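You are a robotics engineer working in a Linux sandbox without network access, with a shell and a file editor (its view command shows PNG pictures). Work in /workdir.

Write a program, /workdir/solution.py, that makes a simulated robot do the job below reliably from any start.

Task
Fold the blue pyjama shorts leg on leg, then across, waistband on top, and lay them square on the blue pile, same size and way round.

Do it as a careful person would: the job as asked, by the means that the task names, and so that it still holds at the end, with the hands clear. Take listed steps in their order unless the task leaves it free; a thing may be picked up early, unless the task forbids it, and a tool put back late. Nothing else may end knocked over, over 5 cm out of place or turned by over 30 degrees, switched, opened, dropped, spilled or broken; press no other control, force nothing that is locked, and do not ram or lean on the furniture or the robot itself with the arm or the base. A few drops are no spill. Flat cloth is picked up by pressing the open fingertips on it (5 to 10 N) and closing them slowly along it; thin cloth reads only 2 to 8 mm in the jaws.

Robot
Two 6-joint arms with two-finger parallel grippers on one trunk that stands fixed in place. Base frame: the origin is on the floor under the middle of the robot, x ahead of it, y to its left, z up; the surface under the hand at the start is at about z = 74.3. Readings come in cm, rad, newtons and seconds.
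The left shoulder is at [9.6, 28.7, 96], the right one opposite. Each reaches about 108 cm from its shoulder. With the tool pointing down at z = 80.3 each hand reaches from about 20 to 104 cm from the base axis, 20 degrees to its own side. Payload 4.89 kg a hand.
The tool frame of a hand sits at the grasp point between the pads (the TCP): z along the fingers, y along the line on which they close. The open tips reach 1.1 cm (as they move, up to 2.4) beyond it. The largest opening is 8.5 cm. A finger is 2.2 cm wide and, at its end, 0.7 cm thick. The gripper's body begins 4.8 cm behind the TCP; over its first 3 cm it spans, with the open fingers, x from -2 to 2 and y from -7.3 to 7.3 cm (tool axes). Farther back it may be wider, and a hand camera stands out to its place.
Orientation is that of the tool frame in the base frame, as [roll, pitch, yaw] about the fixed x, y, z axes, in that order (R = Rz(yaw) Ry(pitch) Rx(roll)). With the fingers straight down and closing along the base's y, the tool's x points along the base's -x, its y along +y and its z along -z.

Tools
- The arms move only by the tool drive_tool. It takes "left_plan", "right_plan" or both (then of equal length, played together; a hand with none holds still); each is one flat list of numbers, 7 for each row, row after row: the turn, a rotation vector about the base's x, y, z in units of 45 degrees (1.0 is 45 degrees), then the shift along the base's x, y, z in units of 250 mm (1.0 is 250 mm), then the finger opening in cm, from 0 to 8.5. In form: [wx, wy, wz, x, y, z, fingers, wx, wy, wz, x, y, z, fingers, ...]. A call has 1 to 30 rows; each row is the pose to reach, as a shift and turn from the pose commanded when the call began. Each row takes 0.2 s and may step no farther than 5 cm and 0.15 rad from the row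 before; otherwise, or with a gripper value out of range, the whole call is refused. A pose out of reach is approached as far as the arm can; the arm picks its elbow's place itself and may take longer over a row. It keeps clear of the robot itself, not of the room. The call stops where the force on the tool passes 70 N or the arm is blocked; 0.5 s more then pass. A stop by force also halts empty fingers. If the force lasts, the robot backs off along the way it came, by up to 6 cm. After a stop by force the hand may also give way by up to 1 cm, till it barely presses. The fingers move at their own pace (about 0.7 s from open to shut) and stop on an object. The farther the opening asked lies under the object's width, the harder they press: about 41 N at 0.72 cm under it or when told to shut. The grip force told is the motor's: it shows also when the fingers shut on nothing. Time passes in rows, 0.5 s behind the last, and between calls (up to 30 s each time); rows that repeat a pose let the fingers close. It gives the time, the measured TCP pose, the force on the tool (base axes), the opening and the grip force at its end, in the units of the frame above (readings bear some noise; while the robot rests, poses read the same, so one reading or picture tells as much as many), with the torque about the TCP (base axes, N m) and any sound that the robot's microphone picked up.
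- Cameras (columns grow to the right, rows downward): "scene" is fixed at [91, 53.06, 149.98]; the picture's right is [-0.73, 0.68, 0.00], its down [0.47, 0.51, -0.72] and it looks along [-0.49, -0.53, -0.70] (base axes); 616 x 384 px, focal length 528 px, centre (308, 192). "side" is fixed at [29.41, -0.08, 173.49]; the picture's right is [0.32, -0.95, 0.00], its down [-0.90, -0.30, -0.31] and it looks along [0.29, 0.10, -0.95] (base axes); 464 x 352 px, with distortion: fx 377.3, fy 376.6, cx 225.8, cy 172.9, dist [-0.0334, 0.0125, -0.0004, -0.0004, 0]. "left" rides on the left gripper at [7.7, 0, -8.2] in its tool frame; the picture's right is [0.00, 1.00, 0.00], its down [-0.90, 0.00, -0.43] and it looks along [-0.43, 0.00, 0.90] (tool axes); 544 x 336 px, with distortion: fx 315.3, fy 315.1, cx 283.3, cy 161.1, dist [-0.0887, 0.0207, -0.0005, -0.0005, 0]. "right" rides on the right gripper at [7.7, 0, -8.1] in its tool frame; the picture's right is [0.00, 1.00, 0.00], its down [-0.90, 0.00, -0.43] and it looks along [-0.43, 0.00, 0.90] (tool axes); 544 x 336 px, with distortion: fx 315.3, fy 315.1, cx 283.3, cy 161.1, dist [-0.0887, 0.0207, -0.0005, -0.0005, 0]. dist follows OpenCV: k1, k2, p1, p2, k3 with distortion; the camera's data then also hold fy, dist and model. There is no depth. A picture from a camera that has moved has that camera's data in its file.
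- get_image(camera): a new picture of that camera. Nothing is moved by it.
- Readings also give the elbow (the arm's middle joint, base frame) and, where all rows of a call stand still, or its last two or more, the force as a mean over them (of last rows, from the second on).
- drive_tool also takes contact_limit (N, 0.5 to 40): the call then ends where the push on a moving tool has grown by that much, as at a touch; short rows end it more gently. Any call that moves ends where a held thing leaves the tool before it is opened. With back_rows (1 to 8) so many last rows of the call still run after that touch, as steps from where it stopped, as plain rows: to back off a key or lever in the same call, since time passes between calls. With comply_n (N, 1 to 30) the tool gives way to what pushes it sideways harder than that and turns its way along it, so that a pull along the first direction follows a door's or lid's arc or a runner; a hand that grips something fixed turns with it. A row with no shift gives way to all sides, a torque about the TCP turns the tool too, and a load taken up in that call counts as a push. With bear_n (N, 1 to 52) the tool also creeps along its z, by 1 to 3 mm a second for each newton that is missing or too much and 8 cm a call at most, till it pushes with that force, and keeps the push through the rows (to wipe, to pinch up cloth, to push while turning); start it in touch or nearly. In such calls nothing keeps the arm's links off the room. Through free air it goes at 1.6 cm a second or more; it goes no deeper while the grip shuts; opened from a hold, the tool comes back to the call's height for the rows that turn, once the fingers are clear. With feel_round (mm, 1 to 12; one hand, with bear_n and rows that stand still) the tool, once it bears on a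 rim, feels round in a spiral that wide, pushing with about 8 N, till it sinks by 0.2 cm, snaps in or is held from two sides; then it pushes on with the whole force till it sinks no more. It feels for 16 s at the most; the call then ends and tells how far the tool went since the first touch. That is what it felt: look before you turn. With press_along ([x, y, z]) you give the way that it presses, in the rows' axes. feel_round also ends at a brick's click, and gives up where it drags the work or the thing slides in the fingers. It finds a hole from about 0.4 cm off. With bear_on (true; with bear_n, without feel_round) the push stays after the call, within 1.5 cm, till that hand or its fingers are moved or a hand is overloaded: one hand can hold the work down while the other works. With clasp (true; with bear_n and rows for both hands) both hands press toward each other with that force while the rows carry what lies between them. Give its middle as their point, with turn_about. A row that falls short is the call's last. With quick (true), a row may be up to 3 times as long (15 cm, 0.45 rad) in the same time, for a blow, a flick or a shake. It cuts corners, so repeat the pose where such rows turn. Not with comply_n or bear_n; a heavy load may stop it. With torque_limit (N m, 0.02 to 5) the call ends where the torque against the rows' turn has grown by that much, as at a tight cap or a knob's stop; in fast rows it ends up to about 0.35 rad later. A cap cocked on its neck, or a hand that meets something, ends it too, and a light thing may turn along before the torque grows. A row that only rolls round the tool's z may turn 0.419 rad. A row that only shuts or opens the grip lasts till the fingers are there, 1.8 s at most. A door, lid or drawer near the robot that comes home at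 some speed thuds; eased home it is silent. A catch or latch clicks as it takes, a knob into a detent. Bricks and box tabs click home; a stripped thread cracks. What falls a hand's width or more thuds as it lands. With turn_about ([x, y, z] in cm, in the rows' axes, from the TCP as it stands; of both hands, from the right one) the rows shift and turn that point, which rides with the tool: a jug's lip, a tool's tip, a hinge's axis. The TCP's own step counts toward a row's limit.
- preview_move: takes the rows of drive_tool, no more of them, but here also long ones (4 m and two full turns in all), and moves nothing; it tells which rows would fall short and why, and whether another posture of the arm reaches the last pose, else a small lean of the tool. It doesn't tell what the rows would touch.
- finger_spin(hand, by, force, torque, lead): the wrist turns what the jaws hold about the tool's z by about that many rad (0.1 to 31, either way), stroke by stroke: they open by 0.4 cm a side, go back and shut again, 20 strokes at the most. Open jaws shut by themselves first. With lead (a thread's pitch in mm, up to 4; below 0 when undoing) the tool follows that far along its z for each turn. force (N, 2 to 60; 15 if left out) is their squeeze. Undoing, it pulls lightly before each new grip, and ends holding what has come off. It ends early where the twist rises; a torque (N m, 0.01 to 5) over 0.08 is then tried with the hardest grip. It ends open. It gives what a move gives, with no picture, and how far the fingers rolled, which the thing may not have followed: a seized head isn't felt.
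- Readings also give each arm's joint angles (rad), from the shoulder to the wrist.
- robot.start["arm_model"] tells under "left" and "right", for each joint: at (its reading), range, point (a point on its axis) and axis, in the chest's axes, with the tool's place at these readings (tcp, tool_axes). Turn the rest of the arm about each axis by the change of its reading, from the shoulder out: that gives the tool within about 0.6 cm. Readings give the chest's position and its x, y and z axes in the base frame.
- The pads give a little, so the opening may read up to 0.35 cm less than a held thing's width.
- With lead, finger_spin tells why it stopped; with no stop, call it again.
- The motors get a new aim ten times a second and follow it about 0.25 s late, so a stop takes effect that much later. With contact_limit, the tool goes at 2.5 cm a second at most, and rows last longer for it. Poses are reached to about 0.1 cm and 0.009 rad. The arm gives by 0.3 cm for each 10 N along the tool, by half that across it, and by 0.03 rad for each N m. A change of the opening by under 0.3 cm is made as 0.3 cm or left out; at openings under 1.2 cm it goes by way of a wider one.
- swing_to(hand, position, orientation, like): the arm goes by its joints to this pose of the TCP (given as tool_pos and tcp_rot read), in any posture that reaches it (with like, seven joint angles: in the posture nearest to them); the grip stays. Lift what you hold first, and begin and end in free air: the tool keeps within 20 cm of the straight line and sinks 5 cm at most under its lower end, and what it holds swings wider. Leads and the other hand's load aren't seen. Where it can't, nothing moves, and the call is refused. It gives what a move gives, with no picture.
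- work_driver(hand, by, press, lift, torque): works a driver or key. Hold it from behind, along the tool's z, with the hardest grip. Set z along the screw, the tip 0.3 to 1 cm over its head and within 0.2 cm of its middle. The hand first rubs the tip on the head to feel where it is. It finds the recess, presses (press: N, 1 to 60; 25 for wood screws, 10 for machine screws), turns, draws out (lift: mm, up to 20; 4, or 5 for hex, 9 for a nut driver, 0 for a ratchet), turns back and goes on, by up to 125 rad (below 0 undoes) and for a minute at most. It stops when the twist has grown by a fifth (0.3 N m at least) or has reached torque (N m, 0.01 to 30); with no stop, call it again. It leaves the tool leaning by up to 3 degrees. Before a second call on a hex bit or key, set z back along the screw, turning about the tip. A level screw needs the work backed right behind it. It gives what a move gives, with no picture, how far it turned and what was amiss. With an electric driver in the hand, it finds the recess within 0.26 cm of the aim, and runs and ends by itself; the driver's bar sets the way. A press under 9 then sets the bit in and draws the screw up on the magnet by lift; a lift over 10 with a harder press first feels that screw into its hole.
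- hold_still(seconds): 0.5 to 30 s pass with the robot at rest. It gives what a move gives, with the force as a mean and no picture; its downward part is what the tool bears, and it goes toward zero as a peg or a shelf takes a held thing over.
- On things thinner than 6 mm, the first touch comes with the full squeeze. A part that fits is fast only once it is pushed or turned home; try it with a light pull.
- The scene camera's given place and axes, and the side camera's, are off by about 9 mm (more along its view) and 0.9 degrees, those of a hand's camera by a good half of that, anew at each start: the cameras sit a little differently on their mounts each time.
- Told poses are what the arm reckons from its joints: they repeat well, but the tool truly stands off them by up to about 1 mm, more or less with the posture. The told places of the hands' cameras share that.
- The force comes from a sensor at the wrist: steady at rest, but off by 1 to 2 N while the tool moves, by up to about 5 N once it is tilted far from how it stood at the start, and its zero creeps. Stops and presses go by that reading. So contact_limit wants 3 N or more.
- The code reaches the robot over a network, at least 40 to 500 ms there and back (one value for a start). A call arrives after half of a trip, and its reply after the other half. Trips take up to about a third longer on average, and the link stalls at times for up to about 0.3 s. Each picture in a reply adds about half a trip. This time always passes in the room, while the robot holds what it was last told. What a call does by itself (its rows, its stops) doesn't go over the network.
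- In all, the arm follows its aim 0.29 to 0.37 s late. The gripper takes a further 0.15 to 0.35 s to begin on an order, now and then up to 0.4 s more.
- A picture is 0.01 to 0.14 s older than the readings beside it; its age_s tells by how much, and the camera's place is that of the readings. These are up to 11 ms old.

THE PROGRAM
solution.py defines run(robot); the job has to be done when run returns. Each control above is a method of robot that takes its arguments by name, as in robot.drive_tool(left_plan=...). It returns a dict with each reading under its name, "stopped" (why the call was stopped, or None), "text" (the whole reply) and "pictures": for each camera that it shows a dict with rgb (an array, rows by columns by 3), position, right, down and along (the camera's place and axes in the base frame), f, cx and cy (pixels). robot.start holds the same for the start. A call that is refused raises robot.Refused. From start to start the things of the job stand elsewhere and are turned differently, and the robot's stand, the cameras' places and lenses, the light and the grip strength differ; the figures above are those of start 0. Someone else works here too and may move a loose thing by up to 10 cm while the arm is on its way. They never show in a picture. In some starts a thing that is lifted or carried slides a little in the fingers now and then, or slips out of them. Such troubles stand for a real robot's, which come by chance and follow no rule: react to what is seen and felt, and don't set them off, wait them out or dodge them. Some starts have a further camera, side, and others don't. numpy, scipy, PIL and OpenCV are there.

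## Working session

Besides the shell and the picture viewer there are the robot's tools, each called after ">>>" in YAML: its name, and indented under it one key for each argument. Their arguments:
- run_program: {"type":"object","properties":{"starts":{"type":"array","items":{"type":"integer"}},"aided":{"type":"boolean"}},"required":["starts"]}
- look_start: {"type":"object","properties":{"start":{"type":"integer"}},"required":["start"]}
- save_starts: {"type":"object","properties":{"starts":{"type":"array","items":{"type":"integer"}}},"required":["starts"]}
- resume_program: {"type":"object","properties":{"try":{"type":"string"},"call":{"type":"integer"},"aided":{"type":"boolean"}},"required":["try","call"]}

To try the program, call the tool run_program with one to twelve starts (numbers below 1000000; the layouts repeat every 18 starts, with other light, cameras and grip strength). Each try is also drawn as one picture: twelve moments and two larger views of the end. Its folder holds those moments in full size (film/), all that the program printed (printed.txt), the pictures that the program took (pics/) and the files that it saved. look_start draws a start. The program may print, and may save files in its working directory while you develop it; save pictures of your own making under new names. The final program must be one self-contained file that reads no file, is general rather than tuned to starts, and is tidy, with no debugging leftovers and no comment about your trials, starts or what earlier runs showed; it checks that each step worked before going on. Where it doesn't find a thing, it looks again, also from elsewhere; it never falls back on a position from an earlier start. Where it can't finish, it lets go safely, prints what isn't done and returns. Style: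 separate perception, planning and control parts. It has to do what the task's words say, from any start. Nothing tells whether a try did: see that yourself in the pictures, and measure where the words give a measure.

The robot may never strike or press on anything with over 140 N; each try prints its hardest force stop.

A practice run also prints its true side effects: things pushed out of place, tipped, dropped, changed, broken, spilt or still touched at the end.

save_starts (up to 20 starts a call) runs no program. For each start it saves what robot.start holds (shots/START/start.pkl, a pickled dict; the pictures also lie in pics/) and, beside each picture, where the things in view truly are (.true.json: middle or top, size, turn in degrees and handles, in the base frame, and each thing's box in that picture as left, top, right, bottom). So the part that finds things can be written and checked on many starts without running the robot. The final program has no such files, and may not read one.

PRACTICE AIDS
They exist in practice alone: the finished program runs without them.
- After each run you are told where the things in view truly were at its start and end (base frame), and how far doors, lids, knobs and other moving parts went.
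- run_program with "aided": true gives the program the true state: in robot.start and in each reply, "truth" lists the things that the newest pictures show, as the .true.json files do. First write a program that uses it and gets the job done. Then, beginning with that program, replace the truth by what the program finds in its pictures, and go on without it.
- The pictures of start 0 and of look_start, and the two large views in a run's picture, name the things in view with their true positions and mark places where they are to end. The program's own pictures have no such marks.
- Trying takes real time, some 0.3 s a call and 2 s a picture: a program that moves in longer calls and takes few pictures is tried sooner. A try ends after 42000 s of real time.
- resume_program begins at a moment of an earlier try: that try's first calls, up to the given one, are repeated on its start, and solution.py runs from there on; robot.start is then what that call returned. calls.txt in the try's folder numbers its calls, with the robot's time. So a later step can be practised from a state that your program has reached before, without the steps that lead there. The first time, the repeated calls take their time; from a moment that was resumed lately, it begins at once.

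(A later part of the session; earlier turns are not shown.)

>>> run_program:
  starts: [1026,1027,1029,1030,1031,1032,1034,1038,1039,1040,1042,1043]
  aided: true

```text
start 1026: the program ran to its end; ended at 729 s after 345 calls; force stops 0; side effects: none; picture: runs/038_start1026/film.png
truly, at the start (base frame, cm): blue pyjama shorts middle [48.9, 14.0, 76.9], its own corners (two of the hem, then the upper outer ends) [[50.7, 21.9, 74.4], [53.6, 4.5, 74.4], [48.3, 15.0, 76.4], [51.1, 16.3, 77.1]], the middle of its top edge [52.1, 21.6, 76.7], 21% lying open; folded pyjama shorts middle [54.9, -26.2, 76.7], turned -105.0 degrees; folded pyjama shorts middle [53.5, -25.0, 75.1], turned -107.0 degrees
truly, at the end (base frame, cm): blue pyjama shorts middle [50.0, 33.3, 75.9], its own corners (two of the hem, then the upper outer ends) [[37.2, -0.9, 74.8], [67.7, 43.7, 74.5], [52.9, 59.0, 77.1], [61.3, 25.9, 76.3]], the middle of its top edge [59.5, 43.3, 75.4], 42% lying open; folded pyjama shorts middle [54.9, -26.2, 76.7], turned -105.0 degrees; folded pyjama shorts middle [53.5, -25.0, 75.1], turned -107.0 degrees
Beginning again, because there is no cloth in the left hand.
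Beginning again, because the shorts would not spread.
Beginning again, because the arms have no room for the next move.
Beginning again, because the waistband would not come into view.
Enough()

start 1027: the program ran to its end; ended at 721 s after 352 calls; force stops 0; side effects: none; picture: runs/038_start1027/film.png
truly, at the start (base frame, cm): blue pyjama shorts middle [50.6, 8.8, 77.1], its own corners (two of the hem, then the upper outer ends) [[52.7, 16.6, 74.6], [55.0, -0.9, 74.6], [50.0, 9.8, 76.6], [52.9, 11.0, 77.3]], the middle of its top edge [54.0, 16.2, 76.9], 21% lying open; folded pyjama shorts middle [59.5, -31.2, 76.9], turned -112.0 degrees; folded pyjama shorts middle [58.8, -29.5, 75.2], turned -115.0 degrees; snake plant middle [92.9, 59.0, 99.5], turned -81.0 degrees; succulent middle [85.9, -62.8, 79.7], turned -105.0 degrees
truly, at the end (base frame, cm): blue pyjama shorts middle [59.2, 13.4, 76.5], its own corners (two of the hem, then the upper outer ends) [[77.2, 9.5, 77.0], [44.4, 5.4, 74.7], [51.1, 16.3, 74.6], [45.9, 21.9, 75.1]], the middle of its top edge [61.6, 12.6, 74.6], 31% lying open; folded pyjama shorts middle [59.4, -31.1, 76.9], turned -112.0 degrees; folded pyjama shorts middle [58.7, -29.5, 75.2], turned -115.0 degrees
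Beginning again, because FORCED.
Spreading the shorts again, because the shorts do not lie open.
Beginning again, because a corner of the hems lay hidden.
Enough()

start 1029: the program ran to its end; ended at 825 s after 385 calls; force stops 0; side effects: none; picture: runs/038_start1029/film.png
truly, at the start (base frame, cm): blue pyjama shorts middle [63.8, 2.7, 76.5], its own corners (two of the hem, then the upper outer ends) [[66.2, 10.4, 74.0], [67.8, -7.2, 74.0], [63.3, 3.7, 76.0], [66.2, 4.8, 76.7]], the middle of its top edge [67.6, 10.0, 76.3], 21% lying open; folded pyjama shorts middle [67.3, -39.3, 76.3], turned -88.0 degrees; folded pyjama shorts middle [65.3, -39.2, 74.6], turned -91.0 degrees
truly, at the end (base frame, cm): blue pyjama shorts middle [62.2, 4.0, 76.7], its own corners (two of the hem, then the upper outer ends) [[56.7, 7.1, 74.0], [67.6, 2.9, 78.9], [61.2, 6.8, 74.6], [57.5, -8.7, 74.2]], the middle of its top edge [60.0, 5.1, 74.7], 22% lying open; folded pyjama shorts middle [67.3, -39.3, 76.3], turned -88.0 degrees; folded pyjama shorts middle [65.3, -39.2, 74.6], turned -91.0 degrees
Beginning again, because leg does not lie neatly on leg.
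Beginning again, because leg does not lie neatly on leg.
Beginning again, because the shorts would not spread.
Enough()

start 1030: the program ran to its end; ended at 444 s after 229 calls; force stops 0; side effects: pyjama shorts is still touched; picture: runs/038_start1030/film.png
truly, at the start (base frame, cm): blue pyjama shorts middle [72.8, 13.1, 76.6], its own corners (two of the hem, then the upper outer ends) [[75.2, 20.8, 74.1], [76.9, 3.3, 74.1], [72.3, 14.1, 76.1], [75.2, 15.3, 76.8]], the middle of its top edge [76.5, 20.5, 76.4], 21% lying open; folded pyjama shorts middle [81.9, -30.1, 76.4], turned -74.0 degrees; folded pyjama shorts middle [79.8, -29.6, 74.8], turned -77.0 degrees
truly, at the end (base frame, cm): blue pyjama shorts middle [69.4, 56.3, 86.9], its own corners (two of the hem, then the upper outer ends) [[79.8, 57.0, 74.2], [72.4, 49.8, 81.5], [61.8, 57.9, 79.5], [73.8, 55.4, 74.7]], the middle of its top edge [68.5, 64.2, 76.3], 14% lying open
Beginning again, because the hands do not reach both ends of the centre line.
Beginning again, because the arms have no room for the next move.
Beginning again, because there is no cloth in the left hand.
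Beginning again, because the arms have no room for the next move.
Beginning again, because the arms have no room for the next move.
Setback('the arms have no room for the next move')

start 1031: the program ran to its end; ended at 872 s after 436 calls; force stops 0; side effects: none; picture: runs/038_start1031/film.png
truly, at the start (base frame, cm): blue pyjama shorts middle [60.3, 9.8, 76.0], its own corners (two of the hem, then the upper outer ends) [[63.8, 17.1, 73.5], [62.8, -0.5, 73.5], [60.0, 11.0, 75.5], [63.0, 11.6, 76.2]], the middle of its top edge [65.1, 16.5, 75.8], 21% lying open; folded pyjama shorts middle [67.3, -33.5, 75.8], turned -79.0 degrees; folded pyjama shorts middle [65.3, -33.0, 74.1], turned -82.0 degrees
truly, at the end (base frame, cm): blue pyjama shorts middle [67.6, 17.9, 74.6], its own corners (two of the hem, then the upper outer ends) [[62.3, 46.0, 75.1], [49.6, -1.3, 75.7], [77.1, -3.2, 74.2], [89.9, 26.2, 73.9]], the middle of its top edge [83.7, 11.5, 74.2], 59% lying open; folded pyjama shorts middle [67.3, -33.5, 75.8], turned -79.0 degrees; folded pyjama shorts middle [65.3, -33.0, 74.1], turned -82.0 degrees
Beginning again, because FORCED.
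Beginning again, because the arms have no room for the next move.
Beginning again, because the waistband would not come into view.
Enough()

start 1032: the program ran to its end; ended at 883 s after 368 calls; force stops 0; side effects: none; picture: runs/038_start1032/film.png
truly, at the start (base frame, cm): blue pyjama shorts middle [67.6, -5.0, 75.7], its own corners (two of the hem, then the upper outer ends) [[71.8, 1.9, 73.2], [69.1, -15.5, 73.2], [67.3, -3.9, 75.1], [70.5, -3.5, 75.8]], the middle of its top edge [73.0, 1.2, 75.5], 21% lying open; folded pyjama shorts middle [74.5, -47.4, 75.5], turned -77.0 degrees; folded pyjama shorts middle [72.6, -47.0, 73.8], turned -80.0 degrees
truly, at the end (base frame, cm): blue pyjama shorts middle [67.4, 5.6, 73.8], its own corners (two of the hem, then the upper outer ends) [[51.3, 26.1, 74.3], [42.5, -14.3, 74.2], [88.2, -14.3, 74.2], [90.6, 22.1, 74.6]], the middle of its top edge [90.8, 3.7, 73.3], 79% lying open; folded pyjama shorts middle [74.3, -47.5, 75.5], turned -77.0 degrees; folded pyjama shorts middle [72.6, -47.0, 73.8], turned -80.0 degrees
Beginning again, because FORCED.
Enough()

start 1034: the program ran to its end; ended at 943 s after 469 calls; force stops 0; side effects: none; picture: runs/038_start1034/film.png
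truly, at the start (base frame, cm): blue pyjama shorts middle [60.2, 6.2, 76.7], its own corners (two of the hem, then the upper outer ends) [[61.1, 14.2, 74.2], [66.0, -2.7, 74.2], [59.5, 7.1, 76.2], [62.2, 8.8, 76.9]], the middle of its top edge [62.5, 14.1, 76.5], 21% lying open; folded pyjama shorts middle [76.3, -35.8, 76.5], turned -78.0 degrees; folded pyjama shorts middle [74.4, -36.0, 74.9], turned -80.0 degrees
truly, at the end (base frame, cm): blue pyjama shorts middle [62.8, 8.8, 74.8], its own corners (two of the hem, then the upper outer ends) [[56.5, -11.2, 74.2], [38.8, 29.6, 75.8], [82.4, 26.1, 75.4], [86.4, -8.0, 74.9]], the middle of its top edge [85.8, 9.3, 74.3], 79% lying open; folded pyjama shorts middle [76.3, -35.8, 76.5], turned -78.0 degrees; folded pyjama shorts middle [74.4, -36.0, 74.9], turned -80.0 degrees
Beginning again, because FORCED.
Beginning again, because the shorts would not spread.
Enough()

start 1038: the program ran to its end; ended at 886 s after 385 calls; force stops 0; side effects: none; picture: runs/038_start1038/film.png
truly, at the start (base frame, cm): blue pyjama shorts middle [72.2, 4.9, 76.2], its own corners (two of the hem, then the upper outer ends) [[76.2, 11.9, 73.7], [73.9, -5.6, 73.7], [71.9, 6.0, 75.7], [75.0, 6.4, 76.4]], the middle of its top edge [77.4, 11.2, 76.0], 21% lying open; folded pyjama shorts middle [81.1, -31.4, 76.0], turned -84.0 degrees; folded pyjama shorts middle [79.2, -31.8, 74.4], turned -87.0 degrees
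truly, at the end (base frame, cm): blue pyjama shorts middle [65.9, 22.0, 74.5], its own corners (two of the hem, then the upper outer ends) [[91.0, 38.7, 74.6], [55.2, -15.6, 74.4], [76.1, 24.8, 76.2], [51.8, 47.8, 76.0]], the middle of its top edge [65.7, 36.6, 74.5], 58% lying open; folded pyjama shorts middle [81.1, -31.4, 76.0], turned -84.0 degrees; folded pyjama shorts middle [79.2, -31.8, 74.4], turned -87.0 degrees
Spreading the shorts again, because the legs do not lie side by side.
Beginning again, because a corner of the hems lay hidden.
Spreading the shorts again, because the shorts do not lie open.
Beginning again, because the shorts do not lie open.
Enough()

start 1039: the program ran to its end; ended at 880 s after 425 calls; force stops 0; side effects: none; picture: runs/038_start1039/film.png
truly, at the start (base frame, cm): blue pyjama shorts middle [43.0, 5.4, 75.8], its own corners (two of the hem, then the upper outer ends) [[45.9, 13.0, 73.3], [46.4, -4.6, 73.3], [42.6, 6.5, 75.3], [45.6, 7.4, 76.0]], the middle of its top edge [47.2, 12.5, 75.6], 21% lying open; folded pyjama shorts middle [49.0, -33.8, 75.6], turned -83.0 degrees; folded pyjama shorts middle [47.2, -33.7, 73.9], turned -86.0 degrees
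truly, at the end (base frame, cm): blue pyjama shorts middle [54.6, 14.7, 74.0], its own corners (two of the hem, then the upper outer ends) [[32.1, -11.9, 73.3], [32.7, 44.2, 75.2], [76.9, 32.0, 74.6], [75.9, -3.6, 74.8]], the middle of its top edge [76.8, 13.0, 73.5], 75% lying open; folded pyjama shorts middle [49.0, -33.8, 75.6], turned -83.0 degrees; folded pyjama shorts middle [47.2, -33.7, 73.9], turned -86.0 degrees
Beginning again, because FORCED.
Beginning again, because a corner of the hems lay hidden.
Beginning again, because the arms have no room for the next move.
Enough()

start 1040: the program ran to its end; ended at 438 s after 215 calls; force stops 0; side effects: none; picture: runs/038_start1040/film.png
truly, at the start (base frame, cm): blue pyjama shorts middle [53.2, 1.9, 76.6], its own corners (two of the hem, then the upper outer ends) [[55.8, 9.6, 74.1], [57.0, -8.0, 74.2], [52.7, 3.0, 76.1], [55.7, 4.0, 76.8]], the middle of its top edge [57.1, 9.2, 76.5], 21% lying open; folded pyjama shorts middle [63.7, -37.6, 76.4], turned -60.0 degrees; folded pyjama shorts middle [61.0, -37.2, 74.8], turned -63.0 degrees
truly, at the end (base frame, cm): blue pyjama shorts middle [61.2, -37.1, 78.2], its own corners (two of the hem, then the upper outer ends) [[73.6, -45.5, 78.5], [74.7, -45.9, 77.7], [75.5, -34.5, 79.8], [76.2, -32.9, 77.8]], the middle of its top edge [67.0, -18.9, 78.0], 31% lying open; folded pyjama shorts middle [63.7, -37.6, 76.4], turned -60.0 degrees; folded pyjama shorts middle [61.0, -37.2, 74.8], turned -63.0 degrees
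Spreading the shorts again, because the legs do not lie side by side.

start 1042: the program ran to its end; ended at 769 s after 369 calls; force stops 0; side effects: none; picture: runs/038_start1042/film.png
truly, at the start (base frame, cm): blue pyjama shorts middle [60.5, 29.5, 76.2], its own corners (two of the hem, then the upper outer ends) [[63.9, 36.9, 73.7], [63.2, 19.3, 73.7], [60.1, 30.7, 75.7], [63.2, 31.4, 76.4]], the middle of its top edge [65.2, 36.3, 76.0], 21% lying open; folded pyjama shorts middle [70.8, -6.1, 76.0], turned -104.0 degrees; folded pyjama shorts middle [69.5, -4.9, 74.3], turned -106.0 degrees
truly, at the end (base frame, cm): blue pyjama shorts middle [69.6, -4.2, 77.9], its own corners (two of the hem, then the upper outer ends) [[74.4, -20.2, 78.2], [71.8, -20.1, 76.9], [81.7, -12.9, 79.1], [82.5, -9.6, 77.7]], the middle of its top edge [86.3, 4.9, 79.1], 29% lying open; folded pyjama shorts middle [70.8, -6.1, 76.0], turned -104.0 degrees; folded pyjama shorts middle [69.5, -4.9, 74.3], turned -106.0 degrees
Beginning again, because leg does not lie neatly on leg.
Beginning again, because the arms have no room for the next move.

start 1043: the program ran to its end; ended at 525 s after 276 calls; force stops 0; side effects: none; picture: runs/038_start1043/film.png
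truly, at the start (base frame, cm): blue pyjama shorts middle [74.1, 1.3, 76.8], its own corners (two of the hem, then the upper outer ends) [[78.1, 8.3, 74.3], [75.7, -9.2, 74.3], [73.8, 2.4, 76.2], [76.9, 2.8, 76.9]], the middle of its top edge [79.3, 7.6, 76.6], 21% lying open; folded pyjama shorts middle [80.2, -40.3, 76.6], turned -98.0 degrees; folded pyjama shorts middle [78.2, -39.8, 74.9], turned -101.0 degrees
truly, at the end (base frame, cm): blue pyjama shorts middle [77.6, -37.6, 78.4], its own corners (two of the hem, then the upper outer ends) [[83.2, -53.6, 77.9], [85.3, -54.2, 78.6], [90.2, -42.7, 77.6], [91.2, -43.0, 79.0]], the middle of its top edge [93.0, -26.3, 79.8], 29% lying open; folded pyjama shorts middle [79.9, -40.4, 76.6], turned -98.0 degrees; folded pyjama shorts middle [77.9, -39.8, 74.9], turned -101.0 degrees
Beginning again, because there is no cloth in the left hand.
Beginning again, because there is no cloth in the left hand.
```

```bash
cd /workdir/dev; ls; ls ..
```

```text
a.txt
b.txt
base.py
chain.py
core.py
dry.py
e1.py
e10.py
e11.py
e12.py
e13.py
e14.py
e15.py
e16.py
e17.py
e18.py
e2.py
e3.py
e4.py
e5.py
e6.py
e7.py
e8.py
e9.py
ed.py
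fin.py
hook.py
hv.py
last.py
lay.pkl
lg.py
lib.py
lib2.py
m.jpg
m.py
m1.jpg
m2.jpg
mk.py
mkr.py
o.py
ort.py
p.py
raw.py
sc.py
scene0.jpg
scene1.jpg
sd.py
sheet.py
side0.jpg
side1.jpg
src
src_009
src_011
src_029
src_030
src_032
src_033
src_034
src_036
src_037
t1.py
t10.py
t11.py
t12.py
t13.py
t14.py
t15.py
t2.py
t3.py
t4.py
t5.py
t6.py
t7.py
t8.py
t9.py
tail.py
truths.py
vis.py
why.py
x.py
x2.py
dev
pics
runs
shots
solution.py
start0
```

```bash
cd /workdir/dev; wc src/*; cat src/5_task.py src/6_run.py
```

```text
  169   880  6645 src/1_model.py
  364  2149 17844 src/2_perception.py
  365  2457 19017 src/3_planning.py
  144   751  7064 src/4_control.py
  380  1900 18892 src/5_task.py
   11    34   275 src/6_run.py
 1433  8171 69737 total


# ======================================================================================
# The job
# ======================================================================================

ROUGH_TABLE_Z = 74.3
ATTEMPTS = 6


class Job:
    def __init__(self, robot):
        self.arms = Arms(robot)
        self.table = None
        self.near = None        # front middle of the free room
        self.pile = None
        self.seen_at = None     # where the shorts were seen last
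        self.hangs = 0          # how often they were picked up as a heap

    def do(self):
        try:
            self.survey(54)
        except Setback as setback:
            print(f"Looking again, because {setback}.")
            self.survey(42)
        for attempt in range(1, ATTEMPTS + 1):
            try:
                if attempt > 1:
                    self.let_go()
                waist, hem = self.spread()
                shorts, long_fold = self.fold_leg_on_leg(waist, hem)
                self.fold_on_to_pile(shorts, long_fold)
                self.pat_flat()
                self.inspect_pile()
                return
            except Setback as setback:
                log("# !!", setback, "|")
                if attempt == ATTEMPTS:
                    raise
                print(f"Beginning again, because {setback}.")

    # ---- moving about

    def go(self, *moves, step=4.5):
        self.arms.move(*self.table.choose(self.arms.poses, [moves]), step=step)

    def travel(self, move):
        self.arms.move(*self.table.route(self.arms.poses, move))

    # ---- looking

    def survey(self, apart):
        """Find the table, the pile and the shorts, and calibrate the hand cameras."""
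        arms, z, views = self.arms, ROUGH_TABLE_Z, []
        for move in plan_overview(z, apart):
            arms.move(move)
            views += [arms.look(hand) for hand in HANDS]
        patches = find_patches(views[2:], z + 2, (70, 0), (55, 85))[:2]
        if len(patches) < 2:
            raise Setback("the shorts and the pile are not both in view")
        pile, heap = sorted(patches, key=lambda patch: fit_outline(FOLDED, patch)[1])
        front, depth = find_table_edges(views[2:], z, (pile.middle + heap.middle) / 2)
        front.origin = front.world((0, front.local(pile.edge)[:, 1].max()))
        self.table = table = Table(z, front, depth, find_plants(views, z, front, depth))
        self.near, self.seen_at = place_workspace(table), heap.middle

        bare = 14, front.local(heap.edge)[:, 1].max() + 16
        self.go({"left": table.at("left", *bare, 9, -45, 5)})
        table.z = arms.press({"left": table.at("left", *bare, 0, -45, 5)}, 5, clearance=3)["left"]
        self.go({"left": table.at("left", *bare, 20, -60, OPEN)})

        groups = {hand: [] for hand in HANDS}
        for moves in plan_calibration({"left": heap.middle, "right": pile.middle}, table.z):
            views = []
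            for move in moves:
                self.go(move)
                views += [arms.look(hand) for hand in HANDS]
            for hand in HANDS:
                groups[hand].append([view for view in views if view.hand == hand])
        for hand in HANDS:
            arms.mount[hand] = estimate_mount(groups[hand], table.z + PILE_HEIGHT)
        self.pile = find_pile(groups["right"][0], table.z + PILE_HEIGHT, pile.middle)
        if not self.pile:
            raise Setback("the pile's outline is not clear")

    def look_down(self, hand, xy, height):
        table = self.table
        move = {hand: table.above(hand, Frame(xy, table.front.heading), height)}
        if OTHER[hand] not in self.arms.holding:
            move[OTHER[hand]] = table.aside(OTHER[hand])
        self.travel(move)
        return self.arms.look(hand)

    def cloth_beside_pile(self, views, xy, radius):
        pile = self.pile.world(FOLDED + 2.5 * unit(FOLDED - FOLDED_MIDDLE))
        return find_patches(views, self.table.z + 0.5, xy, (radius, radius), without=pile)

    def see(self, hand, xy, height, whole=True):
        """The shorts, as one hand sees them from above a place, and from beside it if parts are hidden."""
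        views = []
        for shift in ((0, 0), (14, 0), (-6, 12), (-6, -12)):
            views.append(self.look_down(hand, xy + shift, height))
            patches = self.cloth_beside_pile(views, xy, 60)
            if patches and (patches[0].whole or not whole):
                break
        if not patches:
            raise NotInView("the shorts are not in view")
        self.seen_at = patches[0].middle
        return patches[0]

    def check_pile(self):
        """See whether the pile is still where it was."""
        middle = self.pile.world(FOLDED_MIDDLE)
        pile = find_pile([self.look_down("right", middle, 50)], self.table.z + PILE_HEIGHT, middle)
        log("# pile", pile and distance(pile.world(FOLDED), self.pile.world(FOLDED)).max().round(1))
        if pile and distance(pile.world(FOLDED), self.pile.world(FOLDED)).max() > 0.8:
            self.pile = pile

    def inspect_pile(self):
        middle = self.pile.world(FOLDED_MIDDLE)
        views = [self.look_down("right", middle + shift, 50) for shift in ((-3, 0), (10, 0))]
        patches = find_patches(views, self.table.z + PILE_HEIGHT + 1.3, middle, (40, 40))
        if not patches or not lies_square(patches[0], self.pile):
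            raise Setback("the shorts do not lie square on the pile")

    # ---- taking hold and letting go

    def take(self, corners, least_inset=2.2):
        """Pinch corners that lie on the table, after a second look from close by."""
        def plan():
            return plan_grasps(self.table, self.arms.poses,
                               {hand: pose(corner.inset(inset), self.table.z + 0.15, corner.inward, gap=5)
                                for hand, corner in corners.items()})

        for inset in least_inset + np.array([0, 0.8, 1.8]):
            self.arms.move(plan()[0])
            for hand, corner in corners.items():
                patches = self.cloth_beside_pile([self.arms.look(hand)], corner.tip, 20)
                if patches:
                    corners[hand] = patches[0].corner_again(corner)
            log("take", corners)
            corners = {hand: corners[hand] for hand in self.arms.pinch(plan()[1])}
            if not corners:
                return
        raise Setback("a corner would not be pinched")

    def take_line(self, grasps, force):
        """Pinch all layers at both ends of a line to fold along; a hand that misses tries farther in."""
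        middle = np.mean([p[XY] for p in grasps.values()], axis=0)
        for inward in (0, 1.5, 3):
            missed = self.arms.pinch({hand: shifted(p, inward * unit(middle - p[XY]))
                                      for hand, p in grasps.items() if hand not in self.arms.holding}, force)
            if not missed:
                return
            self.arms.move({hand: shifted(self.arms.poses[hand], up=3, gap=OPEN) for hand in missed})
        raise Setback("the cloth would not be pinched where it is to fold")

    def let_go(self):
        """Lay whatever is still held out in the free room, and get both hands clear."""
        table, arms = self.table, self.arms
        keeper = next((hand for hand in sorted(arms.holding) if arms.thickness(hand) > EMPTY), None)
        arms.holding &= {keeper}
        idle = [hand for hand in HANDS if hand != keeper]
        arms.move({hand: shifted(arms.poses[hand], up=1, gap=max(4, arms.gap[hand])) for hand in idle})
        raised = {hand: shifted(p, up=max(0, table.z + 25 - p[Z])) for hand, p in arms.poses.items()}
        with suppress(Setback):
            self.travel({hand: at_ease(hand, drawn_in(hand, p, FULL_STRETCH - 1.5)) for hand, p in raised.items()})
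        move = {hand: table.aside(hand) for hand in idle}
        if not keeper:
            self.travel(move)
            return
        a, b = table.front.local(self.near.origin)
        self.travel({**move, keeper: table.at(keeper, a + 12, b - 8, 56, 0)})
        self.go({keeper: table.at(keeper, a + 10, b - 6, 38, 0)}, {keeper: table.at(keeper, a + 34, b - 6, 9, 0)})
        self.drop(keeper)
        self.seen_at = self.near.world((20, -6))

    def give_up(self):
        with suppress(Setback):
            self.let_go()
        self.arms.holding.clear()
        with suppress(Setback):
            self.arms.move({hand: shifted(p, gap=OPEN) for hand, p in self.arms.poses.items()})

    def drop(self, hand):
        """Let go of what a hand holds, close above the table."""
        here = self.arms.poses[hand]
        self.go({hand: within_reach(hand, pose(here[XY], self.table.z + 7, here[YAW]))})
        self.arms.release({hand: here[YAW] + 180})

    # ---- spreading the shorts

    def find_shorts(self):
        """The shorts on the table; if they lie on the pile, they are taken off it first."""
        with suppress(NotInView):
            shorts = self.see("left", self.seen_at, 55)
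            if shorts.area > 200:
                return shorts
        self.go({"left": self.table.aside("left")})
        self.take_top("right", self.pile.world([(-8, -10), (-15, -15), (-21, -8)]), PILE_HEIGHT)
        self.let_go()
        self.check_pile()
        return self.see("left", self.seen_at, 55)

    def spread(self):
        """Lay the shorts flat, with the legs side by side; returns the ends of the centre line."""
        taut = self.open_heap(self.find_shorts())
        if self.hangs > 1:      # the first two far corners may well be the hems; laying them open will tell
            taut = self.take_hems(self.lay_down(LAY_TOWARD, taut - 2))
        try:
            return self.join_legs(*self.lay_open(taut))
        except Setback as setback:
            log("# !", setback, "|")
            print(f"Spreading the shorts again, because {setback}.")
        self.let_go()
        return self.join_legs(*self.lay_open(self.take_hems(self.find_shorts())))

    def take_hems(self, shorts):
        """Get hold of the outer hem corners by way of the waistband; returns how far apart they pull taut."""
        heading = self.near.heading
        for _ in range(4):
            waist = shorts.area > 800 and find_waist_corners(shorts, heading)
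            log("# pick", round(shorts.area), bool(waist), np.ptp(self.near.local(shorts.edge)[:, 1]).round())
            if waist:
                self.take(waist)
                self.take(find_outer_hems(self.lay_down(LAY_AWAY, self.arms.span + 1), heading))
                taut = self.hang_taut()
                if taut < HEM_TO_HEM - 6:
                    raise Setback("a corner of the hems lay hidden")
                return taut
            if np.ptp(self.near.local(shorts.edge)[:, 1]) > LENGTH:
                self.take(find_wide_corners(shorts, heading))
                taut = self.hang_taut(like=self.arms.poses)
            else:
                taut = self.open_heap(shorts)
            shorts = self.lay_down(LAY_TOWARD, taut - 2)
        raise Setback("the waistband would not come into view")

    def take_top(self, hand, spots, level):
        """Pinch the uppermost cloth at the first of these spots that gives a hold."""
        table, arms = self.table, self.arms
        for spot in spots:
            hover, grasp = plan_grasps(table, arms.poses, {hand: pose(spot, table.z + level, self.near.heading, gap=4)})
            arms.move(hover, {hand: shifted(hover[hand], up=-2, gap=4)})
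            if not arms.pinch(grasp, clearance=4.5, force=4):
                return
        raise Setback("the shorts would not be pinched")

    def take_trailing_end(self, trail):
        """Hang the shorts from the left hand, draw them on to the table, and take their end with the right."""
        table = self.table
        a, b = table.front.local(self.near.world((12, -8)))
        first, *moves = ({"left": table.at("left", a, b + left, height, yaw)} for left, height, yaw in trail)
        self.travel({**first, "right": table.at("right", a, -24, 25, 0, OPEN)})
        self.go(*moves, step=3.5)
        shorts = self.see("right", table.front.world((a, b)), 38, whole=False)
        self.take({"right": shorts.sharp_corner(table.front.heading - 73)})

    def take_lowest_corner(self, span):
        """Draw the shorts on to the table with both hands, and move the left to the corner that hung lowest."""
        table, near = self.table, self.near
        self.go(plan_line(table, near, span, 48), plan_line(table, near.moved(27), span, 20), step=4)
        self.drop("left")
        shorts = self.see("left", near.world((10, 0)), 44, whole=False)
        self.take({"left": shorts.sharp_corner(near.heading + 180)})

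    def hang_taut(self, like=None):
        """Lift the shorts between the hands; returns how far apart these are when the cloth is taut."""
        arms = self.arms
        span = np.clip(arms.span - 1, 22, 54)
        arms.move(*self.table.choose(arms.poses, ([plan_line(self.table, self.near, span, 48, like=poses)]
                                                  for poses in (like, None))))
        arms.tighten(HEM_TO_HEM + 4, 1)
        log("span", arms.span)
        return min(arms.span + 0.5, HEM_TO_HEM + 1)

    def open_heap(self, shorts):
        """Pick up a heap, and change from corner to corner until the hands hold two that lie far apart."""
        offset, trail = HANGS[self.hangs % len(HANGS)]
        self.hangs += 1
        self.take_top("left", find_pinch_spots(shorts, self.table.front, offset @ self.near.axes), 0)
        self.take_trailing_end(trail)
        for changing in (*HANDS, *HANDS, None):
            taut = self.hang_taut()
            if taut > HEM_TO_HEM - 8:
                return taut
            if changing == "left":
                self.take_lowest_corner(taut - 0.5)
            elif changing == "right":
                self.go(plan_line(self.table, self.near, min(taut - 1, 34), 58))
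                self.arms.release({"right": self.near.heading - 90}, gap=OPEN, path=LIFT_OFF)
                self.take_trailing_end(LONG_TRAIL)
        raise Setback("the shorts would not spread")

    def lay_down(self, path, span):
        """Draw what hangs between the hands on to the table, and look at it."""
        table, arms = self.table, self.arms
        far_end = place_open_lay(table, self.pile)
        arms.move(*plan_laying(table, arms.poses, far_end, min(span, 57), path), step=3.5)
        arms.release({hand: far_end.heading + 90 * SIDE[hand] for hand in HANDS})
        return self.see("left", far_end.world((-35, 0)), 62)

    def lay_open(self, taut):
        """Lay the shorts flat, waistband away from the robot; returns its frame and the inner hem corners."""
        table, arms = self.table, self.arms
        start = place_open_lay(table, self.pile)
        moves = plan_open_lay(table, start, taut)
        arms.move(plan_line(table, start.moved(-22), 54, 53, 50, 15), moves[0])
        arms.move(*moves[1:5], step=3.5)
        arms.move(*moves[5:], step=2.5)
        arms.release({hand: start.heading + 110 * SIDE[hand] for hand in HANDS})
        shorts = self.see("left", start.world((-29, 0)), 62)
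        waist = find_waistband(shorts, start.heading)
        hems = waist and find_inner_hems(shorts, waist)
        log("# open", round(shorts.area), waist and start.local(waist.origin).round(), hems and [waist.local(f.tip).round().tolist() for f in hems.values()])
        if not hems:
            raise Setback("the shorts do not lie open")
        return waist, hems

    def join_legs(self, waist, hems):
        """Lay the inner corners of the hems side by side; returns the ends of the centre line."""
        table, arms = self.table, self.arms
        self.take(hems, least_inset=1.5)    # farther in, the fingers would catch the body under the leg
        joint = place_joint(table, waist)
        arms.move(*table.choose(arms.poses, (plan_joining(table, arms.poses, joint, gap) for gap in (6, 7, 8, 9))),
                  step=3)
        arms.release({hand: joint.heading + 90 * SIDE[hand] for hand in HANDS}, gap=3, path=LIFT_OFF)
        shorts = self.see("left", joint.world((17, 0)), 62)
        waist, hem = find_waistband(shorts, waist.heading), find_joined_hems(shorts, joint)
        log("# joined", round(shorts.area), waist and (joint.local(waist.origin).round(), round(waist.heading - joint.heading)))
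        if waist is None or hem is None or shorts.area < 1500 or abs(wrap(waist.heading - joint.heading)) > 20:
            raise Setback("the legs do not lie side by side")
        return waist.moved(-4), hem.moved(3.7)

    # ---- folding

    def fold_leg_on_leg(self, waist, hem):
        """Lift the shorts by their centre line, so that leg hangs against leg, and lay them over."""
        table, arms = self.table, self.arms
        approach, grasps, (end, lean) = plan_centre_grasps(table, arms.poses, waist, hem)
        log("# halving", list(grasps)[0], round(end.heading - table.front.heading), lean)
        arms.move(*approach)
        self.take_line(grasps, 10)
        arms.move(*plan_halving(table, grasps, LENGTH - 11, end, lean)[:2], step=3.5)
        arms.tighten(LENGTH - 4, 1)
        log("span", arms.span)
        moves = plan_halving(table, grasps, arms.span, end, lean)
        arms.move(moves[2], step=3.5)
        arms.move(*moves[3:], step=3.5)
        arms.release(dict.fromkeys(HANDS, end.heading + 90), gap=3)
        self.check_pile()
        shorts = self.see("left", end.world((-10, -8)), 54)
        long_fold = find_long_fold(shorts, end.heading)
        if not long_fold:
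            raise Setback("leg does not lie neatly on leg")
        return shorts, long_fold

    def fold_on_to_pile(self, shorts, long_fold):
        """Lift the shorts by the line of the cross fold, and lay them on the pile, waistband on top."""
        table, arms = self.table, self.arms
        fold = place_cross_fold(shorts, long_fold)
        hover, grasps = plan_cross_grasps(table, arms.poses, shorts, fold)
        arms.move(hover)
        self.take_line(grasps, 14)
        carry, lay = plan_stacking(table, arms.poses, fold, self.pile)
        arms.move(*carry, step=3.5)
        log("# ahead", self.pile.local(arms.poses["left"][XY]).round(1))
        arms.move(*lay, step=3)
        arms.release(dict.fromkeys(HANDS, self.pile.heading + 180), gap=2.5)

    def pat_flat(self):
        table, arms = self.table, self.arms
        self.travel({"left": table.aside("left")})
        for spot in self.pile.world(PATS):
            with suppress(Setback):
                wanted = {"right": pose(spot, table.z + PILE_HEIGHT + 0.7, self.pile.heading, gap=6)}
                hover, pat = plan_grasps(table, arms.poses, wanted)
                arms.move(hover)
                arms.press(pat, 7, clearance=2.4)
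            arms.move({"right": shifted(arms.poses["right"], up=5)})


def run(robot):
    job = Job(robot)
    try:
        job.do()
    except Setback as setback:
        print(f"Not done: the shorts do not lie folded on the pile, because {setback}.")
        job.give_up()
    else:
        print("Done: the shorts lie folded on the pile.")
```

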